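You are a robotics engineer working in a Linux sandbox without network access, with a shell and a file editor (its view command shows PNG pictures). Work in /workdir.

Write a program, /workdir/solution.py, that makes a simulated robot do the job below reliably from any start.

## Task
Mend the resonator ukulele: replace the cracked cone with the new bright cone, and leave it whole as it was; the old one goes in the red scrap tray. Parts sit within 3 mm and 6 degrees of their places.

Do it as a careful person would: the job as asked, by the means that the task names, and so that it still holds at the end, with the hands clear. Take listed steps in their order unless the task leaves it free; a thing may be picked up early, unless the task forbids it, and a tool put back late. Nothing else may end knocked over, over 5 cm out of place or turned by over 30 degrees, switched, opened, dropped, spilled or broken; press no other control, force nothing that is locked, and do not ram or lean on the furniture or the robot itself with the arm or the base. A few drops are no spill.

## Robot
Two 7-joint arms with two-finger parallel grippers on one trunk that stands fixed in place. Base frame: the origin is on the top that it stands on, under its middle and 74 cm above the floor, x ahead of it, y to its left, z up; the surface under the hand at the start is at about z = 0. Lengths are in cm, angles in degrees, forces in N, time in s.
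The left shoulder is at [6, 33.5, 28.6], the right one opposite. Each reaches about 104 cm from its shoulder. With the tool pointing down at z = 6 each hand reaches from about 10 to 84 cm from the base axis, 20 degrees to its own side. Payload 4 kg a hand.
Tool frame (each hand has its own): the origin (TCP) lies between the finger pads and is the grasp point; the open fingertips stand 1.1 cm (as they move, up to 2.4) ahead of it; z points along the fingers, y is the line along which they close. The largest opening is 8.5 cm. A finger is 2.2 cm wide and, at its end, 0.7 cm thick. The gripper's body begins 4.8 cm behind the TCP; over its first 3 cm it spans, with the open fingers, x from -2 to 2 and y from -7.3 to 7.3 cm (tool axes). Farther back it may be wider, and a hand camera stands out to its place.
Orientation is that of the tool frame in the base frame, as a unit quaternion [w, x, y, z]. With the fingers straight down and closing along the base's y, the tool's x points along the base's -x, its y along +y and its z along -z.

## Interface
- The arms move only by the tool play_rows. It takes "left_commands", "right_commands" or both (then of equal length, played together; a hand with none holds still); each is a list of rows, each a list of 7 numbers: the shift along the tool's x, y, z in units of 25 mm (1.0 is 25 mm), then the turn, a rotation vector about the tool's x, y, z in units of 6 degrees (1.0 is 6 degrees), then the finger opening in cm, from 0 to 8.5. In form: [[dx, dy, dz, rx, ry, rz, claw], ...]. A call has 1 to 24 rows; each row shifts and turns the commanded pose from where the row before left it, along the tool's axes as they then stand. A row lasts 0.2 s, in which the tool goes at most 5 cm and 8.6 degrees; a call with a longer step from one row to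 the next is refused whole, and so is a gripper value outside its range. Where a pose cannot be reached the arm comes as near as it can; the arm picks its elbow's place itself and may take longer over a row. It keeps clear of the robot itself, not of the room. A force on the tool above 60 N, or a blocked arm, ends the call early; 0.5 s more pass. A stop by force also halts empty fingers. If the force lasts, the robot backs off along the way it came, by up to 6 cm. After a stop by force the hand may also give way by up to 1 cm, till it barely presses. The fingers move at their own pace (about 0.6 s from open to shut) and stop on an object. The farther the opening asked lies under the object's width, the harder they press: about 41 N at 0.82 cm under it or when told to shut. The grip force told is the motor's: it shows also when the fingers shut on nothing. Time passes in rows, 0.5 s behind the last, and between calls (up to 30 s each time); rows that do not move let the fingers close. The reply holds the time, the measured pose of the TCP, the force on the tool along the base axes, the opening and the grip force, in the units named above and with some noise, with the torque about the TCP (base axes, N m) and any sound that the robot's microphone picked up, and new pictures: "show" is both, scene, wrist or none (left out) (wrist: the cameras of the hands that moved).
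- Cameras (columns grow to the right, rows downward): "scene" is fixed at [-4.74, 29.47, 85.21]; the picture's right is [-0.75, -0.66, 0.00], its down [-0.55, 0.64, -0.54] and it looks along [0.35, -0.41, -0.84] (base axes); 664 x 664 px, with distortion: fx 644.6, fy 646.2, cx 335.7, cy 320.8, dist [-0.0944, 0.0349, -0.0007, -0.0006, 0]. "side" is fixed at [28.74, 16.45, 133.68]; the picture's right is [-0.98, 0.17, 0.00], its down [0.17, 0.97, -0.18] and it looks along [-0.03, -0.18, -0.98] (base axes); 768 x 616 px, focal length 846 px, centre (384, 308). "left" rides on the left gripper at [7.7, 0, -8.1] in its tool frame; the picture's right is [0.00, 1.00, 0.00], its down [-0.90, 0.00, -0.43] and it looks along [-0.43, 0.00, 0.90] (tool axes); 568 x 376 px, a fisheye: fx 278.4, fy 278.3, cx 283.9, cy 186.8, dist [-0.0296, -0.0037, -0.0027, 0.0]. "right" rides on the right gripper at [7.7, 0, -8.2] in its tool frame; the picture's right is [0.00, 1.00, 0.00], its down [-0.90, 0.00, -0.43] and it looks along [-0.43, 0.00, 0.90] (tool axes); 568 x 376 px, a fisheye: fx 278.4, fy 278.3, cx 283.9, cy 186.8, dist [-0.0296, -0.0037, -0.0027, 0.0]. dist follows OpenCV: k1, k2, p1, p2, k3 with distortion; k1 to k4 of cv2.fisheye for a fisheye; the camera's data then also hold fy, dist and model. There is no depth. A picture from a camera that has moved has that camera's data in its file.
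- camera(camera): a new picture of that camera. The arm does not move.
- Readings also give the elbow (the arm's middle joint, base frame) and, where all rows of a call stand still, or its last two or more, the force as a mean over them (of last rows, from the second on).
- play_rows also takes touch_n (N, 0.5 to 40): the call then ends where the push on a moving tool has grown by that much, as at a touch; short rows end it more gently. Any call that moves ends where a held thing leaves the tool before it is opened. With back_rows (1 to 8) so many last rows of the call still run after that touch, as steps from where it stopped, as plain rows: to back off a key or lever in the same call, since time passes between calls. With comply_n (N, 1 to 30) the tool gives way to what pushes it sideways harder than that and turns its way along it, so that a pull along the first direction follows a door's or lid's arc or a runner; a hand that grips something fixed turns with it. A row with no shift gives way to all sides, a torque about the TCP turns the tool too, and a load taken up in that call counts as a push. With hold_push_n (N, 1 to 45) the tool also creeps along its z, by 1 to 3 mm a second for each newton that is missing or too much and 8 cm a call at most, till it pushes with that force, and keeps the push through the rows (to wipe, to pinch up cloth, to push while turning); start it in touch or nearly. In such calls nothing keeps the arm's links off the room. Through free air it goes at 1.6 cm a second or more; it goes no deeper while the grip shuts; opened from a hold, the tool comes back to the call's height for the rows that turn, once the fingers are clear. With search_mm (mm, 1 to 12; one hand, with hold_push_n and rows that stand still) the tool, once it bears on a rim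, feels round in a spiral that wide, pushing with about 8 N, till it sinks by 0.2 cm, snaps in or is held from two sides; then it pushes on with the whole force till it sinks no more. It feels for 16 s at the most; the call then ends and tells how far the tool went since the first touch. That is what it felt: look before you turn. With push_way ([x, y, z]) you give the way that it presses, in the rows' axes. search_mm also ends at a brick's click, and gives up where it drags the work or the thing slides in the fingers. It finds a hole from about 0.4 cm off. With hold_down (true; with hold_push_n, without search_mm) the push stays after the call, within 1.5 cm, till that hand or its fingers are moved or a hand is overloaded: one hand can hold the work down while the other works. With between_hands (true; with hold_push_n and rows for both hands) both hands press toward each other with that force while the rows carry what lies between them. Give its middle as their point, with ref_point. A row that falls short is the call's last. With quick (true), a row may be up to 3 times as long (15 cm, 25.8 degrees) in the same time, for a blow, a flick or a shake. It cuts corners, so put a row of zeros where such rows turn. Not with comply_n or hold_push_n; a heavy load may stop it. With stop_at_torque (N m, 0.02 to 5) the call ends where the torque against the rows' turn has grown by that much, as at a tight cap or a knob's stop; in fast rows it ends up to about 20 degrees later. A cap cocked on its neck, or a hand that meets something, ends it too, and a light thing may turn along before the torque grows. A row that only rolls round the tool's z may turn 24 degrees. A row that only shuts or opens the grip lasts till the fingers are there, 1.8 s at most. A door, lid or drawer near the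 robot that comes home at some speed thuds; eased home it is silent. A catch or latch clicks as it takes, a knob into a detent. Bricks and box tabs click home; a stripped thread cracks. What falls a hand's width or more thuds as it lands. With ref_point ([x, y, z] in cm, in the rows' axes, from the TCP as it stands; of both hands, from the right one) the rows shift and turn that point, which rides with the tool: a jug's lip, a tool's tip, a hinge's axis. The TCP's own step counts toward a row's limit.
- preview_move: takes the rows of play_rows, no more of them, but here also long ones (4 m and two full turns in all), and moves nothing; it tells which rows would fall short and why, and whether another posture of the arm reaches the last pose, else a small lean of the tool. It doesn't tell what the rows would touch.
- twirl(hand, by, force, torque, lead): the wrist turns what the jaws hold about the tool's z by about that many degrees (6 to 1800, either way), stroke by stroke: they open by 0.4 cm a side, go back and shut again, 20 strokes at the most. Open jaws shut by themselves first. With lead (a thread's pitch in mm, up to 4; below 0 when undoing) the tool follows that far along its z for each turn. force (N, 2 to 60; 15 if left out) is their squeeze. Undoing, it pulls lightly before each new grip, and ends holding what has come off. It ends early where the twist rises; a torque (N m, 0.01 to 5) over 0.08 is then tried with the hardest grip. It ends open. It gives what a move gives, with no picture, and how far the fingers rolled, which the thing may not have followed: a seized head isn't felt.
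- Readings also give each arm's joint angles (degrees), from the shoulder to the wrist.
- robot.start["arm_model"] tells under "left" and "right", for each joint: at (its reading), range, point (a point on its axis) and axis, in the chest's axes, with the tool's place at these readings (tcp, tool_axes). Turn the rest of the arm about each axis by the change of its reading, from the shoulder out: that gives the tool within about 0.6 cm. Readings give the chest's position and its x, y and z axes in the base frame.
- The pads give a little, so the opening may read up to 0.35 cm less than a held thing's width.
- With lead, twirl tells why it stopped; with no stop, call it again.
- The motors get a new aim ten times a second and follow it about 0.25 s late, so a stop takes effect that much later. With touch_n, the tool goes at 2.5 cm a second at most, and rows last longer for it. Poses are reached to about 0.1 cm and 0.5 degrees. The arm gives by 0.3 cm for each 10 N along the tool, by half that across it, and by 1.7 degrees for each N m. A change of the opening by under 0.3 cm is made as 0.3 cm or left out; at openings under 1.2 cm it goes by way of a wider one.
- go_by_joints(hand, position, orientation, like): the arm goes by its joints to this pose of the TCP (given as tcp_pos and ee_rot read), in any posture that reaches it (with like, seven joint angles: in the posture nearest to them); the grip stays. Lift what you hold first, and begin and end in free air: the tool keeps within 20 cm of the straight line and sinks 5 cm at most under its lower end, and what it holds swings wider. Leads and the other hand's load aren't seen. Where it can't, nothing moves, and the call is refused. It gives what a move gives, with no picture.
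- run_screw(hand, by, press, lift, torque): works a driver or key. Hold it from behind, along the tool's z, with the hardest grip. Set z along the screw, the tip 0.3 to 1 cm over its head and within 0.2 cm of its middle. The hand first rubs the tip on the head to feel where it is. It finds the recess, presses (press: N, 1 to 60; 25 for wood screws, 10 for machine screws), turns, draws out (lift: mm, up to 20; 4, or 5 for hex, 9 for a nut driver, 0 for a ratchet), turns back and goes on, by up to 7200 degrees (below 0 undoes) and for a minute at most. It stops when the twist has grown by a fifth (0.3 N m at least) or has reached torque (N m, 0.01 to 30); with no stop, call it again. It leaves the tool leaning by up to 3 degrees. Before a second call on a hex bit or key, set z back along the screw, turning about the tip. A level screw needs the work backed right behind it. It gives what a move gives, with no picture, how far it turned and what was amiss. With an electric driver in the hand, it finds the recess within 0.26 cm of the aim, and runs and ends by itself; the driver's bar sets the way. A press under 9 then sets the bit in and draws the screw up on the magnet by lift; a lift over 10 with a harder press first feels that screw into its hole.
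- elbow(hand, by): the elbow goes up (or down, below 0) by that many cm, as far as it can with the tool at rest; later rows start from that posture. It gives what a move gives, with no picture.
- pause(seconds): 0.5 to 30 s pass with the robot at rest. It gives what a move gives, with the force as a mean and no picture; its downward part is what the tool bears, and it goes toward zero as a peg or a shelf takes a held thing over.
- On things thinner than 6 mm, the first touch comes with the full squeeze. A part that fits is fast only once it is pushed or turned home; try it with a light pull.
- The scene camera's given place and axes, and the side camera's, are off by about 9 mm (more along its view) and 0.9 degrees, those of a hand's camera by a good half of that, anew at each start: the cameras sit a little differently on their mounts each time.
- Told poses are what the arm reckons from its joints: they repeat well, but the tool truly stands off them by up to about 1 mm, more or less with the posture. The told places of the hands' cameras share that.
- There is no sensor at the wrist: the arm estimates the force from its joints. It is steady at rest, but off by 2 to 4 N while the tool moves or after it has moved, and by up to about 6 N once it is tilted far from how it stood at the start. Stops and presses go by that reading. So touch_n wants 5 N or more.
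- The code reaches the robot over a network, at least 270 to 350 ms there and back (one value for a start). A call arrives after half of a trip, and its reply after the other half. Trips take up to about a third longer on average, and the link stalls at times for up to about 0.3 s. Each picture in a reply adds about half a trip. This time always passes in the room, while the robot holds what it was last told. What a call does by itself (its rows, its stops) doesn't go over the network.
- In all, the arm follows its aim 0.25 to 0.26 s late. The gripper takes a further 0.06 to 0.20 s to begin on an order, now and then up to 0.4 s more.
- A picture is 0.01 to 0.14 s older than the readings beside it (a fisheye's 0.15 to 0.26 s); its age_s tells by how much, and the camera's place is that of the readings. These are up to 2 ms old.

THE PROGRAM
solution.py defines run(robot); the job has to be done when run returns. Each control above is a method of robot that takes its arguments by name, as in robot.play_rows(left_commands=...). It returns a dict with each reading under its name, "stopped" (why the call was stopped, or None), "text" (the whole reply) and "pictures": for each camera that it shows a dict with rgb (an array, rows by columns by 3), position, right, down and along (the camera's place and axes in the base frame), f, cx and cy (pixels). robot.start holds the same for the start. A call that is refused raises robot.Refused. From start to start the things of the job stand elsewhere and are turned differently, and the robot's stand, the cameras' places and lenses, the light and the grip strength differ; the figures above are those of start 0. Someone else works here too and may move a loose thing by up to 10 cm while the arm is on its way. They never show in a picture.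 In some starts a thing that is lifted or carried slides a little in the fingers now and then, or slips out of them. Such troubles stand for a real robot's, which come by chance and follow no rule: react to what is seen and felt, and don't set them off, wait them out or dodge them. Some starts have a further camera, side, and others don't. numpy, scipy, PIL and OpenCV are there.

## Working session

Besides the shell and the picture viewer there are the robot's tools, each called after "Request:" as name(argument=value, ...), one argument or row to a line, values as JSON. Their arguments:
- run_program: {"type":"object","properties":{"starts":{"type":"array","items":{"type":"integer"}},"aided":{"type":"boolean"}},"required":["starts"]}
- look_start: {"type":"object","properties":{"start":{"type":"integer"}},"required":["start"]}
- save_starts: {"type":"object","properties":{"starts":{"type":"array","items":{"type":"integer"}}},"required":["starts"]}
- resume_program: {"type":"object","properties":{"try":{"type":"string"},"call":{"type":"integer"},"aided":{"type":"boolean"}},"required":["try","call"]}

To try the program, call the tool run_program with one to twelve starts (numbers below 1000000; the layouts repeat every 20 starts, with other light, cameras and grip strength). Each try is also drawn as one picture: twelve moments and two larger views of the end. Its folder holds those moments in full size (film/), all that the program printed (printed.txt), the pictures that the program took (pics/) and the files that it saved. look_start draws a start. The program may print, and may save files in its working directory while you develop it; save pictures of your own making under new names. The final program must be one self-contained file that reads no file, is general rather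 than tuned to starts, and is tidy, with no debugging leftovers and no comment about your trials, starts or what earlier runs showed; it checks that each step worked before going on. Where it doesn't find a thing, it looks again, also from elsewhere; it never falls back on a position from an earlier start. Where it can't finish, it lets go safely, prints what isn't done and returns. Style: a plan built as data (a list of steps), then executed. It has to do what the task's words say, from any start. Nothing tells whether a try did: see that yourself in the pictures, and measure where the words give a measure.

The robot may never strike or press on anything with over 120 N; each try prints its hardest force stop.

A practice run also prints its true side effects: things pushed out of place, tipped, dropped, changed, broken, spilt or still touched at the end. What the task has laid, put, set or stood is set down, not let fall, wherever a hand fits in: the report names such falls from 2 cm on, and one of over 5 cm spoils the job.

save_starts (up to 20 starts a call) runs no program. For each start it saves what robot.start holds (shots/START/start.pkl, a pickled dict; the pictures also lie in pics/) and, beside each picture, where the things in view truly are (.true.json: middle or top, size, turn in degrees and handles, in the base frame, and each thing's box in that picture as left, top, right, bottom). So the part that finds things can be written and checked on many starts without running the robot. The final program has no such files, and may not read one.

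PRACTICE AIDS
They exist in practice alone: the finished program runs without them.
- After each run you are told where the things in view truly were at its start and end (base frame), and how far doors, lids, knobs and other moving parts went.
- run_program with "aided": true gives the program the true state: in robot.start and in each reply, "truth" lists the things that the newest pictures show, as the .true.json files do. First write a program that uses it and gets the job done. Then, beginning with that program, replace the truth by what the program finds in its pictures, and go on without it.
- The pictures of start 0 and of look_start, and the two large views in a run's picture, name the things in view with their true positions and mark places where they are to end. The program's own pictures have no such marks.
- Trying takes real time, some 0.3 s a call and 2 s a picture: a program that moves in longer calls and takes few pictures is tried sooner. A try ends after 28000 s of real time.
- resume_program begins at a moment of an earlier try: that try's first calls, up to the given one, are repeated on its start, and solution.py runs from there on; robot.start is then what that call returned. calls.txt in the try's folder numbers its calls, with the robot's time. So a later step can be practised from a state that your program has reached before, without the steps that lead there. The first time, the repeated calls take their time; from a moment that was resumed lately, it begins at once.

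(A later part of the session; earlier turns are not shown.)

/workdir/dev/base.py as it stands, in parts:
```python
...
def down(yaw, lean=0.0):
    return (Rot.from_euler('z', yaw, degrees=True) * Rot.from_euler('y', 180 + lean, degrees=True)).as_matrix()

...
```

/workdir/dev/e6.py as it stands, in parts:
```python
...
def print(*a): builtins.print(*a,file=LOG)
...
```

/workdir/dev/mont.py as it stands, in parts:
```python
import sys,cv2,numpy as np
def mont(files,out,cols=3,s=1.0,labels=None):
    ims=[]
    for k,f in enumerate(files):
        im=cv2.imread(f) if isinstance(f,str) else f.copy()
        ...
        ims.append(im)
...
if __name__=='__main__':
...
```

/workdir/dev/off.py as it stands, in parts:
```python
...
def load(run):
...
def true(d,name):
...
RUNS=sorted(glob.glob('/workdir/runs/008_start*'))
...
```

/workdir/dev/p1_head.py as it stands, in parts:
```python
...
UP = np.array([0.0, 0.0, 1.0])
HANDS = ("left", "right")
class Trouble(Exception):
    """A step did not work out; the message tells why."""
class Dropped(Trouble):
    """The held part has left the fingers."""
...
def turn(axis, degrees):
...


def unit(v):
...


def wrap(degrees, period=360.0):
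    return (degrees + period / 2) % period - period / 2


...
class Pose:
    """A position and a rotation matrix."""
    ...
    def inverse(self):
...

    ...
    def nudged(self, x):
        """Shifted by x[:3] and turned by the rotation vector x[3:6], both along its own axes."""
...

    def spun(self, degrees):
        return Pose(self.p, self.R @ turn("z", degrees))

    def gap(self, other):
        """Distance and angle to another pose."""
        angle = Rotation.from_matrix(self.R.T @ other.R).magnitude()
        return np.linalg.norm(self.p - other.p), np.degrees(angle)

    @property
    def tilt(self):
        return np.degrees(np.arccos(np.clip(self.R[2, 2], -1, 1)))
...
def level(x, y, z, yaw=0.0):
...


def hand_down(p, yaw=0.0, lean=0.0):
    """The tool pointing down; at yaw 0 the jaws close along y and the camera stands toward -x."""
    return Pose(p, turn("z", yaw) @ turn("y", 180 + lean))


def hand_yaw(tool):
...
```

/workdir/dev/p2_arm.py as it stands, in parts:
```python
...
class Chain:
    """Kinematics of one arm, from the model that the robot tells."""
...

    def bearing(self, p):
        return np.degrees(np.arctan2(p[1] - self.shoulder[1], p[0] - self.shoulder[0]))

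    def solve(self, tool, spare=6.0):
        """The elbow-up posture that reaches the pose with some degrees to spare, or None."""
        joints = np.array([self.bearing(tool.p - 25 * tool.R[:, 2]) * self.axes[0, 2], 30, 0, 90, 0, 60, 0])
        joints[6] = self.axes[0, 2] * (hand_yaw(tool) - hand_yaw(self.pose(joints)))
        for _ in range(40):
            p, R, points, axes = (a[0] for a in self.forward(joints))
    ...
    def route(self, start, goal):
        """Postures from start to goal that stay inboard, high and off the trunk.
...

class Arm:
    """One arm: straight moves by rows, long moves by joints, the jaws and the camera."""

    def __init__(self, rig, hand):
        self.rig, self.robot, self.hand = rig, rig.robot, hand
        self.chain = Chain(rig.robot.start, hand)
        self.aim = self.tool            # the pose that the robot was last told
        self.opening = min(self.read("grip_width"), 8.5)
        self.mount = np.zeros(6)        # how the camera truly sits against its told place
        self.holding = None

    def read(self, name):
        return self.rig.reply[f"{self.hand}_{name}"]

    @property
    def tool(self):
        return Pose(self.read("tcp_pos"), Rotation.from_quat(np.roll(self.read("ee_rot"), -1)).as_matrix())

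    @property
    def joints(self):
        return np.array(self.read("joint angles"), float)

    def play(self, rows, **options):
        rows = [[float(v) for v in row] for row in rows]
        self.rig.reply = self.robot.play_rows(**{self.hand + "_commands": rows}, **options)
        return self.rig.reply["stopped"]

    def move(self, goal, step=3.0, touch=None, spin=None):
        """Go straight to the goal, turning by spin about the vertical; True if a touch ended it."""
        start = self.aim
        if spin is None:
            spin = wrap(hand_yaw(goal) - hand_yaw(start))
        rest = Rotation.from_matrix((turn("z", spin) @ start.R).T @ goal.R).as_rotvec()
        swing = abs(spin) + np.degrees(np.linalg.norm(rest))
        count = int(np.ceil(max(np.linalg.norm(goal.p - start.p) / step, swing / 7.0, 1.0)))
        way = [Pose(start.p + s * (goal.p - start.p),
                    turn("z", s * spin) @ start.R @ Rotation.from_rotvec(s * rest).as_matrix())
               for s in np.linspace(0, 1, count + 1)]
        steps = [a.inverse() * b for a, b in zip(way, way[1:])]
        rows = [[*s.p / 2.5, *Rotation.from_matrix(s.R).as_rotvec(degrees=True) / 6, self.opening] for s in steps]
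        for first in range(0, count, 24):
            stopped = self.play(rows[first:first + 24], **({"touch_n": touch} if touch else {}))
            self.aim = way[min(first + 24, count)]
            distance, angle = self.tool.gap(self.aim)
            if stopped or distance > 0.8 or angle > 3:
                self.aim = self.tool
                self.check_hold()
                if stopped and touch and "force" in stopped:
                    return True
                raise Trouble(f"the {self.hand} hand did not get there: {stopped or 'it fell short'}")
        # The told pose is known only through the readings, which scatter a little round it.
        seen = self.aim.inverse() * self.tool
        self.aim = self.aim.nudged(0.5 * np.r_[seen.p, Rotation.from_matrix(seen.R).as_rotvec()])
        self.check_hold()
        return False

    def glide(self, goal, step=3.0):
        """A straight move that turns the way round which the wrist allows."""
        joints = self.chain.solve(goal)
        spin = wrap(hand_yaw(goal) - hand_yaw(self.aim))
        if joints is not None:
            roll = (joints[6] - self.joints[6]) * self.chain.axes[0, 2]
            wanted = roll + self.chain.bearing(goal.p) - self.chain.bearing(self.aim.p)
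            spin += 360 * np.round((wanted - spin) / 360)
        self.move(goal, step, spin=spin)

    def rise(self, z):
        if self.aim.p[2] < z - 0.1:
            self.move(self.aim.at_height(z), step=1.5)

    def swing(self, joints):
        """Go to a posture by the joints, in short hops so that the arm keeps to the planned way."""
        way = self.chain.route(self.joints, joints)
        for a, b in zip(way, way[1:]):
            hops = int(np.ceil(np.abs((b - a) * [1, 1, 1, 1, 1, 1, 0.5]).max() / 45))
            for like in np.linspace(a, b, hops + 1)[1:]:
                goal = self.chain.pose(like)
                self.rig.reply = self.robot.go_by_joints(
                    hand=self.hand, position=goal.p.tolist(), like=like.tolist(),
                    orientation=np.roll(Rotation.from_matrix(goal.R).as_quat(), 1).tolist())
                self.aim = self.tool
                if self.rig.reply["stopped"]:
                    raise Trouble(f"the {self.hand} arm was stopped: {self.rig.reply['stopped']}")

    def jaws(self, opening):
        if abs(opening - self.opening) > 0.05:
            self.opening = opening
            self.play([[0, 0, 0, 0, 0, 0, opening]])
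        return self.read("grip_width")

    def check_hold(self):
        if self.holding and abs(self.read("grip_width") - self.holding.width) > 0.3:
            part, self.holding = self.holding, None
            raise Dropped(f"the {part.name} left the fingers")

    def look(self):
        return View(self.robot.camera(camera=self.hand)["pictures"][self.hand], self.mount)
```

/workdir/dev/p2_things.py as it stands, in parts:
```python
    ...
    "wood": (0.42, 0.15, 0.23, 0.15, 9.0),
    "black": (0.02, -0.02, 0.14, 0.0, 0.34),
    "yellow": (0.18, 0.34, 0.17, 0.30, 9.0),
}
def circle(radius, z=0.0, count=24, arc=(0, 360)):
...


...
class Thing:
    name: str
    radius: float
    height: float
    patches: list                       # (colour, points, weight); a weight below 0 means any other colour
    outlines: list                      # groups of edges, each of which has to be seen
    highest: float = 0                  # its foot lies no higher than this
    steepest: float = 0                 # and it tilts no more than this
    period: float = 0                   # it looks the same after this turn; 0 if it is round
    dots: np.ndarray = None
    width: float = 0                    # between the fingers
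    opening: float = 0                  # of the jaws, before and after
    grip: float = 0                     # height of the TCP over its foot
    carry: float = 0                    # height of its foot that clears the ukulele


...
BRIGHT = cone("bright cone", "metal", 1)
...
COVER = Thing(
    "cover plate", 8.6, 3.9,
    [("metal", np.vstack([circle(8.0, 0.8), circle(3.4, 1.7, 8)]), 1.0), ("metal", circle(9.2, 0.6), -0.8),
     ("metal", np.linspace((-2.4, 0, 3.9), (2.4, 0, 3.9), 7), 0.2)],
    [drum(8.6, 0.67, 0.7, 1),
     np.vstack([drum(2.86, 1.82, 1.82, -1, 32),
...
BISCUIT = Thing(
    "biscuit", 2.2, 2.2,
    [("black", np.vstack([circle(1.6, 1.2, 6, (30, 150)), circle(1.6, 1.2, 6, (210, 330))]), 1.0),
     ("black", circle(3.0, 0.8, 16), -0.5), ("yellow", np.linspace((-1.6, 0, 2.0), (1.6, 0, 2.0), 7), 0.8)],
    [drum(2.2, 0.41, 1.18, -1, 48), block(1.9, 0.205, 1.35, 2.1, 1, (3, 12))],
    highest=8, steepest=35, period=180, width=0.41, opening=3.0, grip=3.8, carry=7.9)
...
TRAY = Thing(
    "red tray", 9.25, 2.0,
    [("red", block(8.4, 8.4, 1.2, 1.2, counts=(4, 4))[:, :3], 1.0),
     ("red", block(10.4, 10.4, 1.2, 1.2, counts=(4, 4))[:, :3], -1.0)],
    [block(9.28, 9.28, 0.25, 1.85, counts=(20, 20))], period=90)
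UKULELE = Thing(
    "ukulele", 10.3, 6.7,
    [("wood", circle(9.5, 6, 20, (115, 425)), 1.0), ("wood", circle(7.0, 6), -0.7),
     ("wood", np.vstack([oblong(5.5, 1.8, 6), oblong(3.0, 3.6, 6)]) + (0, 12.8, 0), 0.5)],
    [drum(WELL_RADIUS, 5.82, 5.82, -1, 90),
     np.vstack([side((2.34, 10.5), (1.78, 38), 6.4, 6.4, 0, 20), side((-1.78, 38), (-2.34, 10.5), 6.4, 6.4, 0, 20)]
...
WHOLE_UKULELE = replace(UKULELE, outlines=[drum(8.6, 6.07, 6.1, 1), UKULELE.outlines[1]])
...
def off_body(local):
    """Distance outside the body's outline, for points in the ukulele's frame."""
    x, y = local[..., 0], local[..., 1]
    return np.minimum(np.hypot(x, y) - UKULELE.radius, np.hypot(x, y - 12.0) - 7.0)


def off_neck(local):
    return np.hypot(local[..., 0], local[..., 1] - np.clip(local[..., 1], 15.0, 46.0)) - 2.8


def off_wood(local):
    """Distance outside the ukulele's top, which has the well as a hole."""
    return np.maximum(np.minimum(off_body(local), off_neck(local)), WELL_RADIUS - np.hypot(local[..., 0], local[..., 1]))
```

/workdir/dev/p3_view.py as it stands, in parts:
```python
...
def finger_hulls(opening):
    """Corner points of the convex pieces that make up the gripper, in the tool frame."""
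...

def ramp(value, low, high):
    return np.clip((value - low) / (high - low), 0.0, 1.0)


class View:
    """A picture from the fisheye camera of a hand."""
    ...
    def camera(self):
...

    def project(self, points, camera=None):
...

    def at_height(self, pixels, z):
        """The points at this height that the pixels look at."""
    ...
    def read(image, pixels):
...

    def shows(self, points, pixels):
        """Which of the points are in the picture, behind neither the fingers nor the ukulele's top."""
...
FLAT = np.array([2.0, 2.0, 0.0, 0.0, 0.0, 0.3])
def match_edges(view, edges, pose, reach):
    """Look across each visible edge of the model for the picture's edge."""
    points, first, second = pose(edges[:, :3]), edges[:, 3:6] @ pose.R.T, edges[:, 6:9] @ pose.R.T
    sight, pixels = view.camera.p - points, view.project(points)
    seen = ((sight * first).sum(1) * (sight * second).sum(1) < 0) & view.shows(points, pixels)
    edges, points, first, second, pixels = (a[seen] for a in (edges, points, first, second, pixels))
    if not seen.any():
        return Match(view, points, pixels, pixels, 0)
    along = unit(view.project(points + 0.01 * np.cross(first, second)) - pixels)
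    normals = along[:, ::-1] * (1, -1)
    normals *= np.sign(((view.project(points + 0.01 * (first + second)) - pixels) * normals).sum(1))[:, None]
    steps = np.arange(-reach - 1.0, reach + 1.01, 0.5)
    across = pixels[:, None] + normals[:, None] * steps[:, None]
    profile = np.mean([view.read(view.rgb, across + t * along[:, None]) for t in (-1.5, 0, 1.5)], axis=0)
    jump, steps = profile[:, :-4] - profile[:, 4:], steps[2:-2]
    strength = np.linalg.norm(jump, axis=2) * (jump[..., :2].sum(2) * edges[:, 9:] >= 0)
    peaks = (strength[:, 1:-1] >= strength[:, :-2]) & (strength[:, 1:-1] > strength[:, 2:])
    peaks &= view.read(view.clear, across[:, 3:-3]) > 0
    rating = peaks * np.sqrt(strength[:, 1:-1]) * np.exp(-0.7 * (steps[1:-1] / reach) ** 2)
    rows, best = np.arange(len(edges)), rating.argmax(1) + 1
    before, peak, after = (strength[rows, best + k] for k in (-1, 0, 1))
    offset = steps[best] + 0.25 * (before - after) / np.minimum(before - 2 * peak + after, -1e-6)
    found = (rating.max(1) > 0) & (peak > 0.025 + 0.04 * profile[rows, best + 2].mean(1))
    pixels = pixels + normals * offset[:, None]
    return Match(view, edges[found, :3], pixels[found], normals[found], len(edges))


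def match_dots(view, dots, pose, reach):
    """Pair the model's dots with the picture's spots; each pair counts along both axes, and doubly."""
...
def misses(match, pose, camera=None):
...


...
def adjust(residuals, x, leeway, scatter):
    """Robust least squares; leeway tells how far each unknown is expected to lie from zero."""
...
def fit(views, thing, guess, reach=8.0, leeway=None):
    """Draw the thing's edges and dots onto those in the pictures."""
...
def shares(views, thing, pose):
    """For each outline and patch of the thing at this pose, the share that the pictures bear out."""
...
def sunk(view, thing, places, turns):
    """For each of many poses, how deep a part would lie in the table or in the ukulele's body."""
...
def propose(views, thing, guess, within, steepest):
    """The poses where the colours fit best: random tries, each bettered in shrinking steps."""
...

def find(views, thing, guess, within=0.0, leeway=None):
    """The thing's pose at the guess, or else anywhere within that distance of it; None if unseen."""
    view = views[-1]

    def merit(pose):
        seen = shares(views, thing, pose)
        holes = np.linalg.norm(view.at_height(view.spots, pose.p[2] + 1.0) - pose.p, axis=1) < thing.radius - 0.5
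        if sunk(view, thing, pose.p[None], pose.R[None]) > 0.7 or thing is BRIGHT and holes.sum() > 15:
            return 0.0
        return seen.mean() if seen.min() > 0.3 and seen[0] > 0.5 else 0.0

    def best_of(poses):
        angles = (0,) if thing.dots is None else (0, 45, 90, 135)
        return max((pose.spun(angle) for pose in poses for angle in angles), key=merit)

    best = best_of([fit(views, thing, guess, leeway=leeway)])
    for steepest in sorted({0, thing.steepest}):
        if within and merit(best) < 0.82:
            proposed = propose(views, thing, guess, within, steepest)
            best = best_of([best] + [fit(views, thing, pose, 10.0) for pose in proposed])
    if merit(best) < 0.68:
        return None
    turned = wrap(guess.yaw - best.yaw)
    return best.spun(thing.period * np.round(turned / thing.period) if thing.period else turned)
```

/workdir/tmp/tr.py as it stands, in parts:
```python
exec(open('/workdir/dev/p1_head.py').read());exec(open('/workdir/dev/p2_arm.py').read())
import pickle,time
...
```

View /workdir/tmp/a.png

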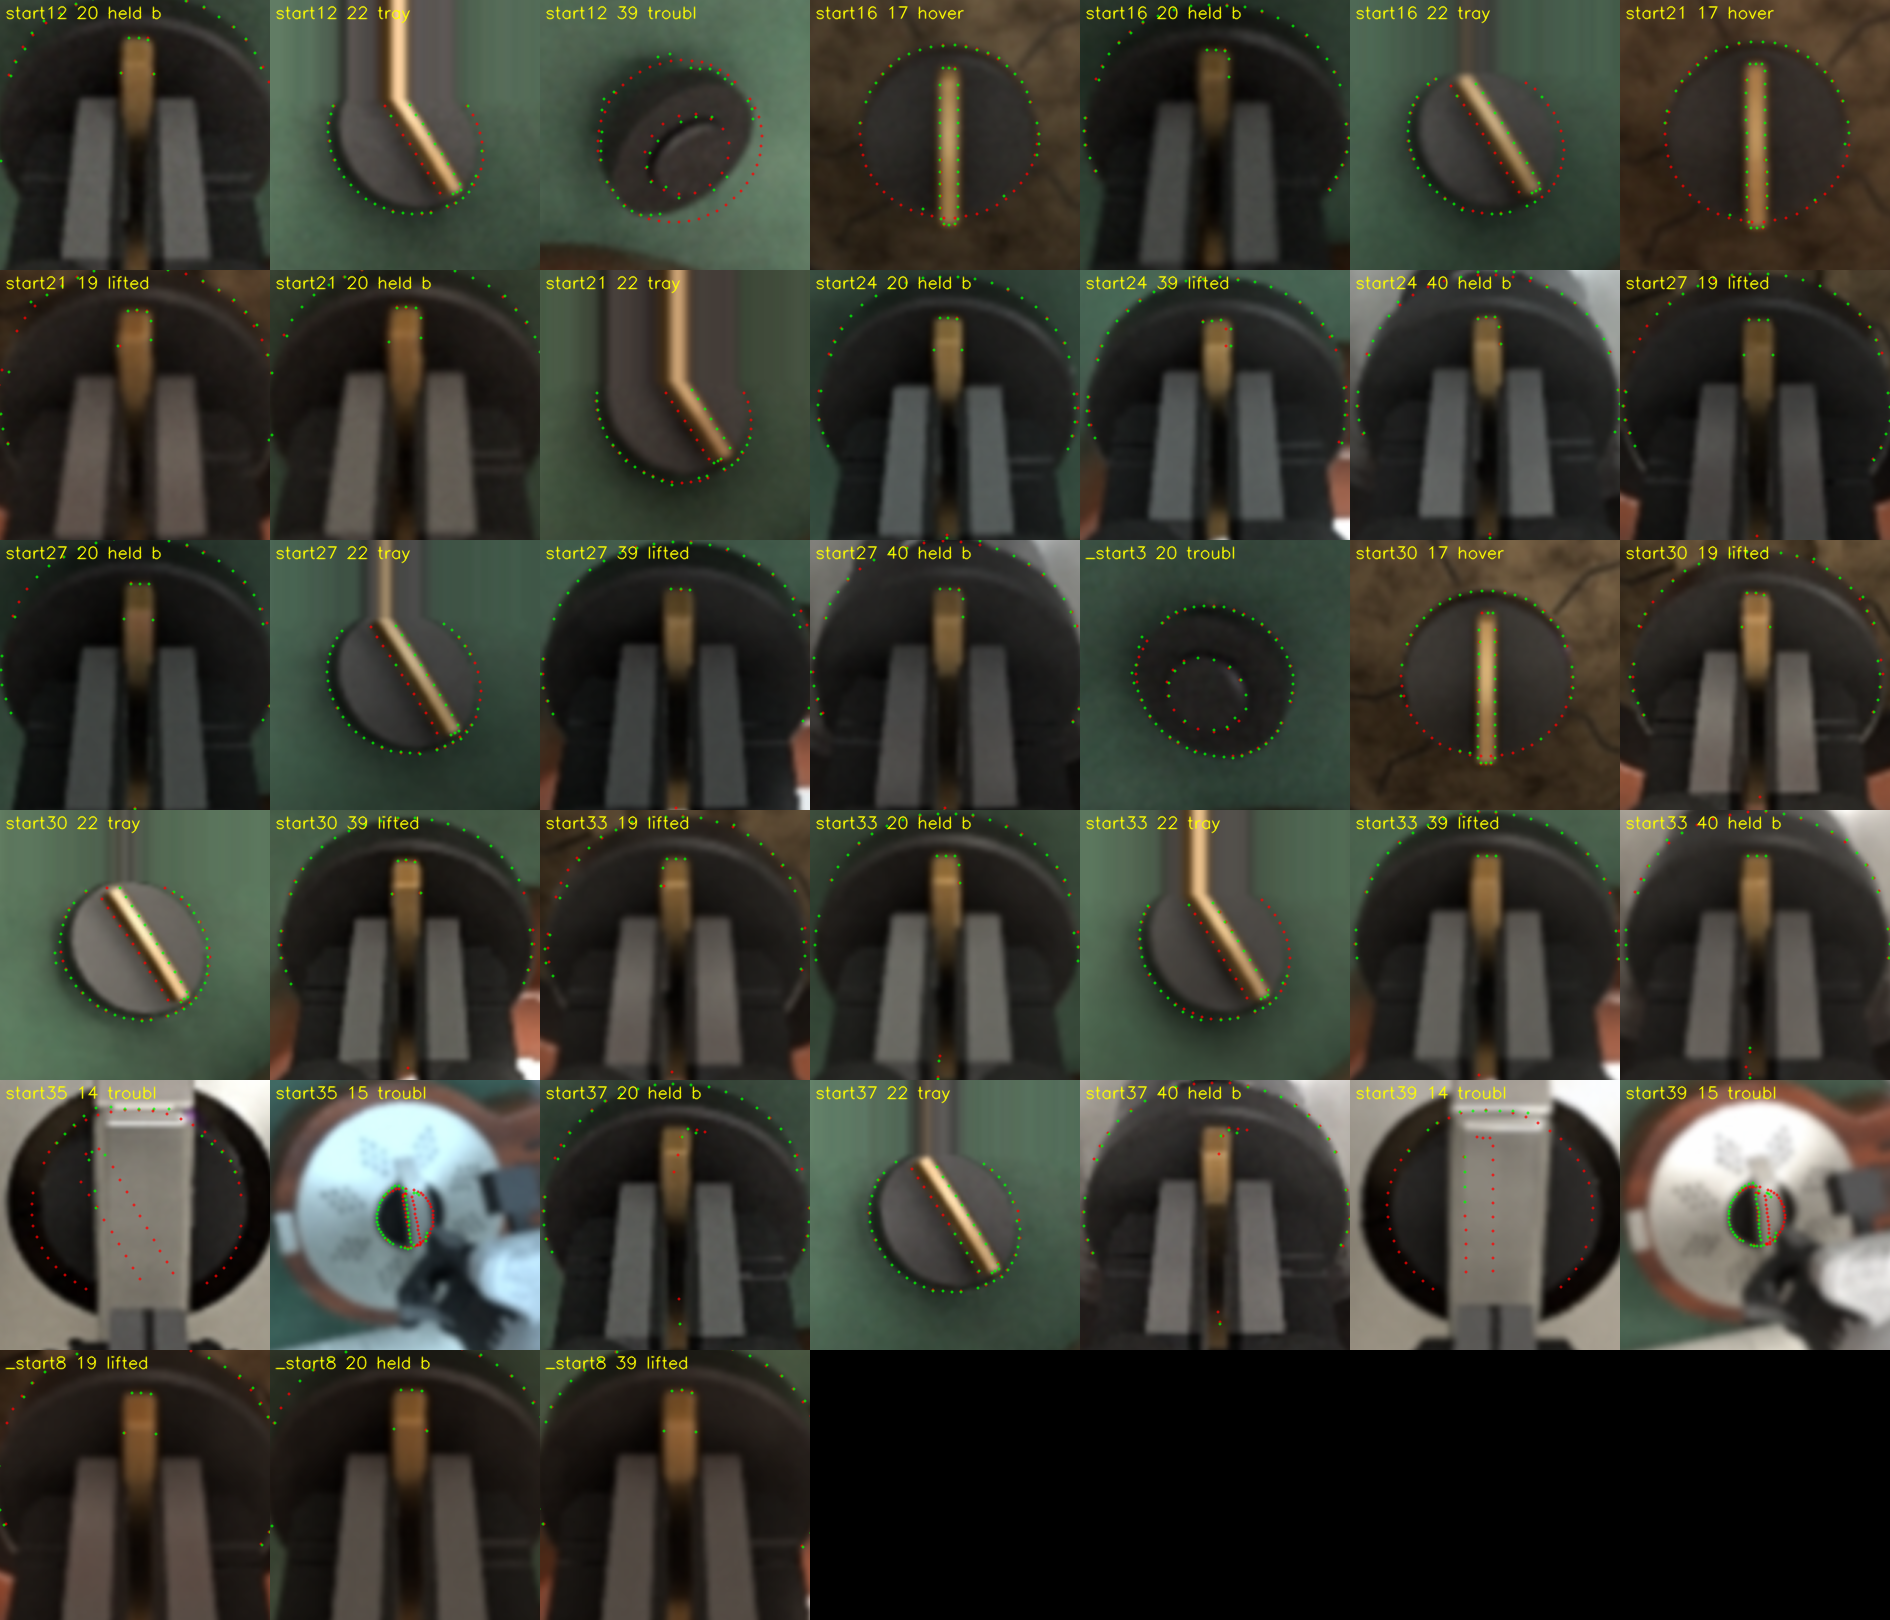

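```bash
cd /workdir && python3 - <<'E'
s=open('dev/p1_head.py').read()
s=s.replace('''    def spun(self, degrees):
        return Pose(self.p, self.R @ turn("z", degrees))
''','''    def spun(self, degrees):
        return Pose(self.p, self.R @ turn("z", degrees))

    def backed(self, distance):
        return Pose(self.p - distance * self.R[:, 2], self.R)

    def toward(self, other, share):
        rest = Rotation.from_matrix(self.R.T @ other.R).as_rotvec()
        return Pose(self.p + share * (other.p - self.p), self.R @ Rotation.from_rotvec(share * rest).as_matrix())
''')
s=s.replace('''def hand_down(p, yaw=0.0, lean=0.0):
    """The tool pointing down; at yaw 0 the jaws close along y and the camera stands toward -x."""
    return Pose(p, turn("z", yaw) @ turn("y", 180 + lean))
''','''def hand_down(p, yaw=0.0):
    """The tool pointing down; at yaw 0 the jaws close along y and the camera stands toward -x."""
    return Pose(p, turn("z", yaw) @ turn("y", 180))
''')
s=s.replace('''def wrap(''','''def flat_length(v):
    return np.hypot(v[..., 0], v[..., 1])


def ramp(value, low, high):
    return np.clip((value - low) / (high - low), 0.0, 1.0)


def wrap(''')
open('dev/p1_head.py','w').write(s)

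s=open('dev/p3_view.py').read()
s=s.replace('''def ramp(value, low, high):
    return np.clip((value - low) / (high - low), 0.0, 1.0)


''','')
s=s.replace("(peak > 0.025 + 0.04 * profile","(peak > 0.016 + 0.05 * profile")
a=s.index('def find(')
s=s[:a]+'''def find(views, thing, guess, within=0.0):
    """The thing's pose at the guess, or else anywhere within that distance of it; None if unseen."""
    view = views[-1]

    def merit(pose):
        seen = shares(views, thing, pose)
        holes = np.linalg.norm(view.at_height(view.spots, pose.p[2] + 1.0) - pose.p, axis=1) < thing.radius - 0.5
        if sunk(view, thing, pose.p[None], pose.R[None]) > 0.7 or thing is BRIGHT and holes.sum() > 15:
            return 0.0
        edges = seen[:-len(thing.patches)]
        if pose.gap(guess)[0] < 1.0 and edges.min() > 0.55:
            return max(edges.mean(), seen.mean())       # where it is expected, glare may hide its colours
        return seen.mean() if seen.min() > 0.3 and seen[0] > 0.5 else 0.0

    def best_of(poses):
        angles = (0,) if thing.dots is None else (0, 45, 90, 135)
        return max((pose.spun(angle) for pose in poses for angle in angles), key=merit)

    best = best_of([fit(views, thing, guess)])
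    for steepest in sorted({0, thing.steepest}):
        if within and merit(best) < 0.82:
            proposed = propose(views, thing, guess, within, steepest)
            best = best_of([best] + [fit(views, thing, pose, 10.0) for pose in proposed])
    if merit(best) < 0.68:
        return None
    turned = wrap(guess.yaw - best.yaw)
    return best.spun(thing.period * np.round(turned / thing.period) if thing.period else turned)


def calibrate(views, cover):
    """Learn how a camera sits on its mount, and its white, from the holes of the seated cover plate."""
    arm, matches = views[0].arm, []
    for view in views:
        pose = find([view], COVER, cover, 8.0)
        if pose is not None:
            pose = pose.spun(45 * np.round(wrap(cover.yaw - pose.yaw) / 45))
            matches.append(match_dots(view, COVER.dots, pose, 2.0))
    if len(matches) < len(views) - 1:
        raise Trouble(f"the {arm.hand} camera does not see the cover plate well enough")

    def residuals(x):
        return np.concatenate([misses(m, cover.nudged(x[6:]), m.view.told.nudged(x[:6])) for m in matches])

    x = np.zeros(12)
    for scatter in (30.0, 5.0, 1.0):
        x = adjust(residuals, x, np.r_[np.full(3, 1.0), np.full(3, 0.02), FLAT + 1e-5], scatter)
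    if np.median(np.abs(residuals(x))) > 0.8:
        raise Trouble(f"the {arm.hand} camera's views of the cover plate disagree")
    arm.mount, cover = x[:6], cover.nudged(x[6:])
    ring = cover(circle(7.7, 0.85, 40))
    colours = np.vstack([view.read(view.raw, view.project(ring))[view.shows(ring, view.project(ring))] for view in views])
    white = np.median(colours[colours.max(1) <= max(235, np.percentile(colours.max(1), 20))], axis=0)
    arm.white = 255 * white / white.max()
    return cover
'''
open('dev/p3_view.py','w').write(s)

s=open('dev/p2_things.py').read()
s=s.replace("    carry: float = 0                    # height of its foot that clears the ukulele\n","")
import re
s=re.sub(r", carry=[0-9.]+","",s)
s=s.replace("np.hypot(local[..., 0], local[..., 1]))","flat_length(local))")
s=s.replace('''    x, y = local[..., 0], local[..., 1]
    return np.minimum(np.hypot(x, y) - UKULELE.radius, np.hypot(x, y - 12.0) - 7.0)''','''    return np.minimum(flat_length(local) - UKULELE.radius, flat_length(local - (0, 12, 0)) - 7.0)''')
s=s.replace('''def off_neck(local):
    return np.hypot(local[..., 0], local[..., 1] - np.clip(local[..., 1], 15.0, 46.0)) - 2.8
''','''def from_neck(local):
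    """The way from the neck's middle line to each point."""
    return (local - np.clip(local, (0, 15, 0), (0, 46, 0))) * (1, 1, 0)


def off_neck(local):
    return flat_length(from_neck(local)) - 2.8
''')
s=s.replace('"black": (0.02, -0.02, 0.14, 0.0, 0.34),','"black": (0.02, -0.02, 0.14, 0.0, 0.34),\n    "grey": (0.02, -0.02, 0.14, 0.0, 0.50),')
s=s.replace('''[("black", np.vstack([circle(1.6, 1.2, 6''','''[("grey", np.vstack([circle(1.6, 1.2, 6''')
open('dev/p2_things.py','w').write(s)

s=open('dev/p2_arm.py').read()
a=s.index('class Arm:')
s=s[:a]+'''class Arm:
    """One arm: straight moves by rows, long moves by joints, the jaws and the camera."""

    def __init__(self, robot, hand):
        self.robot, self.hand, self.reply = robot, hand, robot.start
        self.chain = Chain(robot.start, hand)
        self.aim = self.tool            # the pose that the robot was last told
        self.opening = min(self.width, 8.5)
        self.mount = np.zeros(6)        # how the camera truly sits against its told place
        self.white = None
        self.holding = None
        self.hold = None                # the held part's pose in the tool frame

    @property
    def tool(self):
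        rotation = Rotation.from_quat(np.roll(self.reply[self.hand + "_ee_rot"], -1))
        return Pose(self.reply[self.hand + "_tcp_pos"], rotation.as_matrix())

    @property
    def joints(self):
        return np.array(self.reply[self.hand + "_joint angles"], float)

    @property
    def width(self):
        return self.reply[self.hand + "_grip_width"]

    def call(self, control, **arguments):
        """Use one of the robot's controls; returns why it was stopped, if it was."""
        try:
            self.reply = getattr(self.robot, control)(**arguments)
        except self.robot.Refused as refusal:
            raise Trouble(f"{control} was refused: {refusal}") from refusal
        stopped = self.reply["stopped"] or ""
        if stopped:
            self.aim = self.tool
        if self.holding and ("left the tool" in stopped or abs(self.width - self.holding.width) > 0.3):
            part, self.holding, self.aim = self.holding, None, self.tool
            raise Dropped(f"the {part.name} slipped out of the fingers")
        return stopped

    def play(self, rows, **options):
        return self.call("play_rows", **{self.hand + "_commands": np.array(rows, float).tolist()}, **options)

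    def move(self, *goals, step=3.0, touch=None):
        """Go straight from goal to goal; True if a touch ended the move."""
        way = [self.aim]
        for goal in goals:
            start = way[-1]
            distance, angle = start.gap(goal)
            count = int(np.ceil(max(distance / step, angle / 7.0, 0.1)))
            way += [start.toward(goal, (k + 1) / count) for k in range(count)]
        steps = [a.inverse() * b for a, b in zip(way, way[1:])]
        rows = [[*s.p / 2.5, *Rotation.from_matrix(s.R).as_rotvec(degrees=True) / 6, self.opening] for s in steps]
        for first in range(0, len(rows), 24):
            self.aim = way[min(first + 24, len(rows))]
            stopped = self.play(rows[first:first + 24], **({"touch_n": touch} if touch else {}))
            distance, angle = self.tool.gap(self.aim)
            if touch and "force" in stopped:
                return True
            if stopped or distance > 0.8 or angle > 3:
                self.aim = self.tool
                raise Trouble(f"the {self.hand} hand did not get there: {stopped or 'it fell short'}")
        # The told pose is known only through the readings, which scatter a little round it.
        self.aim = self.aim.toward(self.tool, 0.5)
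        return False

    def swing(self, joints):
        """Go to a posture by the joints, in short hops so that the arm keeps to the planned way."""
        way = self.chain.route(self.joints, joints)
        for a, b in zip(way, way[1:]):
            hops = int(np.ceil(np.abs((b - a) * [1, 1, 1, 1, 1, 1, 0.5]).max() / 45))
            for like in np.linspace(a, b, hops + 1)[1:]:
                goal = self.chain.pose(like)
                stopped = self.call("go_by_joints", hand=self.hand, position=goal.p.tolist(), like=like.tolist(),
                                    orientation=np.roll(Rotation.from_matrix(goal.R).as_quat(), 1).tolist())
                self.aim = self.tool
                if stopped:
                    raise Trouble(f"the {self.hand} arm was stopped: {stopped}")

    def jaws(self, opening):
        if opening != self.opening:
            self.opening = opening
            self.play([[0, 0, 0, 0, 0, 0, opening]])

    def push(self, force):
        """Push along the fingers for a moment and ease off again; returns what was heard."""
        self.play([[0, 0, 0, 0, 0, 0, self.opening]] * 8, hold_push_n=force)
        heard = str(self.reply.get("heard"))
        self.play([[0, 0, -0.25, 0, 0, 0, self.opening]] * 4)
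        self.aim = self.tool
        return heard

    def look(self, ukulele):
        self.call("camera", camera=self.hand)
        return View(self.reply["pictures"][self.hand], self, ukulele)
'''
s=s.replace('''    def bearing(self, p):
        return np.degrees(np.arctan2(p[1] - self.shoulder[1], p[0] - self.shoulder[0]))
''','''    def bearing(self, p):
        return np.degrees(np.arctan2(p[..., 1] - self.shoulder[1], p[..., 0] - self.shoulder[0]))

    def spare_reach(self, p):
        """How far places lie inside the ring that the hand reaches when it points down."""
        distance = flat_length(p - self.shoulder)
        return np.minimum(distance - 27.0, 72.0 - distance)
''')
open('dev/p2_arm.py','w').write(s)
E
cat > dev/p4_bench.py <<'E'


# ------------------------------------------------------------------------------------ bench

TALL = 28.0                             # whatever is neither bare top nor part of the job counts as this high
CELLS = np.stack(np.meshgrid(np.arange(-10.0, 90.0), np.arange(-70.0, 80.0), 0.0, indexing="ij"), -1)[:, :, 0]


def hand_points(opening):
    """Points on the fingers, the gripper, its camera and the wrist, in the tool frame."""
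    body = [(10.0, y, z) for y in (-2.5, 2.5) for z in (-6.5, -11.0)]
    return np.vstack([*finger_hulls(opening), body, circle(4.5, -13.0, 8), circle(5.5, -22.0, 8)])


def part_points(part):
    """Points on the underside of a part."""
    return np.vstack([circle(part.radius, 0, 20), circle(0.6 * part.radius, 0, 10), circle(0.2 * part.radius, 0, 4)])


class Bench:
    """Where the things of the job are, and how much room there is round them."""

    def __init__(self):
        self.places = {}
        self.rooms = np.full(CELLS.shape[:2], 99.0)

    def chart(self, views):
        """Map the bare top, each cell from the view that looks down on it most steeply."""
        pixels = [view.project(CELLS) for view in views]
        steep = np.array([unit(v.camera.p - CELLS)[..., 2] * v.shows(CELLS, p) for v, p in zip(views, pixels)])
        hues = np.choose(steep.argmax(0)[..., None], [v.read(v.hues, p) for v, p in zip(views, pixels)])
        seen, off = steep.max(0) > 0.5, self.off_things(CELLS)
        top = np.median(hues[seen & (off > 3) & (off < 8)], axis=0)
        low = seen & (np.linalg.norm(hues - top, axis=2) < 0.15) | (off < 3.0)
        self.rooms = ndimage.distance_transform_edt(~ndimage.binary_opening(~low, np.ones((3, 3))))

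    def room(self, points):
        """Distance to the nearest tall thing."""
        cells = np.moveaxis((points - CELLS[0, 0])[..., :2], -1, 0)
        return ndimage.map_coordinates(self.rooms, cells, order=1, mode="nearest")

    def solids(self, points, but):
        """For each thing, how far the points lie outside its outline, and its top."""
        for thing, pose in self.places.items():
            if thing is UKULELE:
                yield off_wood(pose.inverse()(points)), thing.height
            elif thing is TRAY:
                yield np.abs(pose.inverse()(points)[..., :2]).max(-1) - thing.radius, thing.height
            elif thing is not but:
                corners = pose(np.vstack([circle(thing.radius), circle(0.3 * thing.radius, thing.height)]))
                yield flat_length(points - pose.p) - thing.radius, corners[:, 2].max()

    def off_things(self, points, but=None):
        in_well = flat_length(points - self.places[UKULELE].p) - UKULELE.radius
        return np.min([in_well] + [off for off, _ in self.solids(points, but)], axis=0)

    def height(self, points, margin, but=None):
        """Height of the things of the job within the margin of each point."""
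        tops = [top * ramp(off, margin + 0.5, margin - 0.5) for off, top in self.solids(points, but)]
        return np.max(tops + [np.zeros(points.shape[:-1])], axis=0)

    def crowding(self, points, but=None):
        """How badly a set of points on the hand crowds the things round it."""
        tall = np.minimum(3.0 - self.room(points), TALL - points[..., 2])
        low = self.height(points, 0.7, but) + 0.2 - points[..., 2]
        return np.maximum(tall, 0).max(-1) ** 2 + np.maximum(low, 0).max(-1) + np.maximum(low, 0).mean(-1)

    def spots(self, part, chains):
        """Bare places for a part, each with a cost: near, roomy and well within reach is best."""
        cells = CELLS[::2, ::2].reshape(-1, 3)
        room, off = self.room(cells) - part.radius, self.off_things(cells, part) - part.radius
        reach = np.max([chain.spare_reach(cells) for chain in chains], axis=0)
        way = flat_length(cells - self.places[part].p) + flat_length(cells - self.places[UKULELE].p)
        costs = 0.1 * way + np.maximum(6 - room, 0) + np.maximum(3.5 - off, 0) + 0.5 * np.maximum(8 - reach, 0)
        free = np.nonzero((room > 1.5) & (off > 1.5) & (reach > 0))[0]
        return [(costs[k], cells[k]) for k in sorted(free, key=costs.__getitem__)[:40]]

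    def way(self, arm, goal):
        """Tool poses toward the goal: round tall things, and just high enough over the others."""
        start, chain = arm.aim, arm.chain
        points, gap = hand_points(arm.opening), 3.0
        if arm.holding:
            points, gap = np.vstack([points, arm.hold(part_points(arm.holding))]), 1.4
        share = np.linspace(0, 1, 19)
        aside = np.stack(np.meshgrid(np.arange(-24, 25, 4), np.arange(-24, 25, 4), 0), -1).reshape(-1, 1, 3)
        places = start.p + np.outer(share, goal.p - start.p) + aside * np.sin(np.pi * share)[:, None]

        # The wrist rolls evenly, the way round which its range allows.
        joints, bearings = chain.solve(goal), chain.bearing(places)
        if joints is None:
            raise Trouble(f"the {arm.hand} hand cannot reach {np.round(goal.p)}")
        roll, wanted = hand_yaw(goal) - hand_yaw(start), (joints[6] - arm.joints[6]) * chain.axes[0, 2]
        roll -= bearings[0, -1] - bearings[0, 0]
        roll += 360 * np.round((wanted - roll) / 360)
        yaws = hand_yaw(start) + bearings - bearings[:, :1] + roll * share
        first, last = (Pose(np.zeros(3), turn("z", -hand_yaw(end)) @ end.R) for end in (start, goal))
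        turns = turn("z", yaws.reshape(-1, 1)).reshape(*yaws.shape, 3, 3) @ [first.toward(last, s).R for s in share]

        swept = places[:, :, None] + points @ turns.transpose(0, 1, 3, 2)
        lifts = np.maximum((self.height(swept, gap, arm.holding) + gap - swept[..., 2]).max(-1), 0)
        lifts = np.maximum(ndimage.maximum_filter1d(places[..., 2] + lifts, 3), places[..., 2]) - places[..., 2]
        tight = np.maximum(np.minimum(3.5 - self.room(swept), TALL - swept[..., 2] - lifts[..., None]), 0).max(-1)
        short = np.maximum(2.0 - chain.spare_reach(places), 0)
        length = np.linalg.norm(np.diff(places, axis=1), axis=2).sum(1)
        best = np.argmin(length + lifts.mean(1) + 30 * (tight ** 2 + short ** 2).mean(1))
        return [Pose(p + lift * UP, R) for p, lift, R in zip(places[best], lifts[best], turns[best])]
E
cat > tmp/t10.py <<'E'
exec(open('dev/off.py').read())
exec(open('dev/p2_arm.py').read());exec(open('dev/p4_bench.py').read())
ims=[];lab=[]
for run in RUNS:
    D,arms=load(run);M=pickle.load(open('tmp/mounts.pkl','rb'));t0=time.time()
    for h in ('right','left'):
        d=[d for d in D if d['hand']==h and d['tag']=='survey'][-1]
        P=find([view(d)],COVER,level(35,0,5.4),60)
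        if P is None: print('NOT FOUND',run,h);P=true(d,'cover plate')
        V=[view(d) for d in D if d['tag']=='cal' and d['hand']==h]
        C=calibrate(V,level(*P.p[:2],5.4,P.yaw))
        print(run[-7:],h,P.p,round(P.yaw),'->',C.p-true(d,'cover plate').p,round(C.yaw,1),(arms[h].mount-M[run,h])*[1,1,1,57,57,57],arms[h].white,round(time.time()-t0,1))
    ds=[d for d in D if d['tag']=='survey' and d['hand']=='left']
    V=[view(d) for d in ds];b=Bench()
    U=max((p for p in (find(V,WHOLE_UKULELE,level(*C.p[:2],0,C.yaw+a)) for a in (0,180)) if p is not None),key=lambda p:shares(V,WHOLE_UKULELE,p).mean())
    V=[view(d,U) for d in ds]
    b.places={UKULELE:U,COVER:C,TRAY:find(V,TRAY,U,60),BRIGHT:find(V,BRIGHT,U,60)}
    print('   ',U.p,round(U.yaw,1),b.places[TRAY].p-true(d,'red scrap tray').p,b.places[BRIGHT].p-true(d,'bright cone').p,round(time.time()-t0,1))
    b.chart(V);st=pickle.load(open('shots/0/start.pkl','rb'));ch=[Chain(st,h) for h in HANDS]
    im=cv2.applyColorMap(np.clip(b.rooms*12,0,255).astype(np.uint8),cv2.COLORMAP_VIRIDIS);im[b.off_things(CELLS)<0]=(40,80,160);im[b.rooms==0]=0
    b.places[BISCUIT]=C
    for part,col in((COVER,(255,255,255)),(BISCUIT,(0,0,255))):
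        sp=b.spots(part,ch);c,p=sp[0];print('    spot',part.name,round(c,1),p-U.p);b.places[part]=level(*p)
        cv2.circle(im,(int(p[1]+70),int(p[0]+10)),int(part.radius),col,1)
    ims.append(cv2.resize(im,None,fx=3,fy=3,interpolation=0));lab.append(run[-7:])
mont(ims,'tmp/a.png',4,1,lab)
E
python3 tmp/t10.py
```

```text
start12 right [39.92 -4.94  6.12] 1 -> [-0.01 -0.07  0.  ] 0.1 [-0.   -0.   -0.   -0.    0.01  0.  ] [252.74 255.   238.  ] 1.1
start12 left [39.35 -4.64  5.44] 0 -> [ 0.02 -0.04 -0.  ] 0.1 [-0.   -0.    0.   -0.01  0.    0.  ] [255.   239.34 215.02] 2.8
    [39.87 -4.57 -0.  ] -0.0 [ 0.17 -0.19 -0.  ] [ 0.05 -0.11 -0.09] 5.5
    spot cover plate 8.4 [-21.87   2.57   0.  ]
    spot biscuit 3.9 [-11.87  -9.43   0.  ]
start16 right [40.42 -4.89  5.41] 0 -> [-0.04  0.02  0.  ] 0.1 [-0.   -0.01 -0.   -0.02  0.01 -0.01] [255.   239.48 215.23] 1.1
start16 left [40.18 -4.89  5.21] 0 -> [ 0.02 -0.   -0.  ] -0.1 [ 0.   -0.   -0.   -0.02 -0.01  0.  ] [255.   244.06 220.38] 2.6
    [39.8  -4.62  0.  ] -0.0 [ 0.01 -0.33 -0.  ] [ 0.01 -0.13 -0.01] 5.2
    spot cover plate 7.4 [-21.8    2.62  -0.  ]
    spot biscuit 3.9 [-11.8   -9.38  -0.  ]
start21 right [39.76 -9.57  6.61] 0 -> [-0.01 -0.05  0.  ] -0.3 [ 0.    0.   -0.    0.01 -0.   -0.  ] [252.57 255.   236.65] 1.8
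start21 left [39.   -9.94  5.49] 0 -> [-0.01  0.01 -0.  ] -0.1 [ 0.   -0.   -0.   -0.   -0.01  0.  ] [255.   227.37 197.25] 3.5
    [39.82 -9.5   0.  ] -0.0 [ 0.03 -0.15 -0.  ] [ 0.01 -0.02  0.06] 6.0
    spot cover plate 8.1 [ 12.18 -20.5   -0.  ]
    spot biscuit 3.2 [-15.82  -2.5   -0.  ]
start24 right [39.68 -4.8   5.73] 0 -> [-0.04 -0.01  0.  ] 0.1 [-0.   -0.   -0.   -0.01  0.01 -0.01] [255.   243.91 220.48] 1.2
start24 left [39.88 -5.17  4.84] 0 -> [-0.   -0.04  0.  ] 0.1 [-0.    0.   -0.    0.01  0.01  0.  ] [254.34 255.   237.12] 2.4
    [39.86 -4.49 -0.  ] 0.1 [ 0.16 -0.09 -0.  ] [-0.02 -0.06 -0.01] 5.2
    spot cover plate 7.4 [-21.86   2.49   0.  ]
    spot biscuit 3.9 [-11.86  -9.51   0.  ]
start27 right [39.32 -4.69  4.45] -1 -> [-0.06  0.04  0.  ] 0.1 [ 0.  0. -0.  0. -0.  0.] [255.   249.72 230.44] 2.1
start27 left [40.14 -4.53  5.61] 0 -> [-0.04  0.01 -0.  ] 0.1 [-0.01  0.02 -0.01  0.04  0.03 -0.04] [255.   248.36 230.24] 3.4
    [39.79 -4.51 -0.  ] 0.1 [-0.18 -0.11 -0.  ] [-0.09 -0.06  0.01] 6.0
    spot cover plate 6.9 [16.21 30.51  0.  ]
    spot biscuit 3.2 [-15.79   2.51   0.  ]
_start3 right [39.18 -5.01  4.83] 0 -> [-0.04  0.02 -0.  ] -0.2 [ 0.    0.   -0.    0.01 -0.    0.  ] [255.   243.51 222.9 ] 1.6
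_start3 left [39.8  -4.7   4.16] 0 -> [-0.04  0.02 -0.  ] 0.3 [-0.01  0.02 -0.01  0.04  0.02 -0.02] [255.   248.89 230.97] 3.2
    [39.75 -4.48 -0.  ] 0.2 [ 0.09 -0.16  0.  ] [-0.21 -0.08  0.04] 5.8
    spot cover plate 7.5 [-21.75   2.48   0.  ]
    spot biscuit 3.9 [-11.75  -9.52   0.  ]
NOT FOUND /workdir/runs/008_start30 rightTraceback (most recent call last):
  File "/workdir/tmp/t10.py", line 11, in <module>
    C=calibrate(V,level(*P.p[:2],5.4,P.yaw))
  File "<string>", line 311, in calibrate
Trouble: the right camera does not see the cover plate well enough
```

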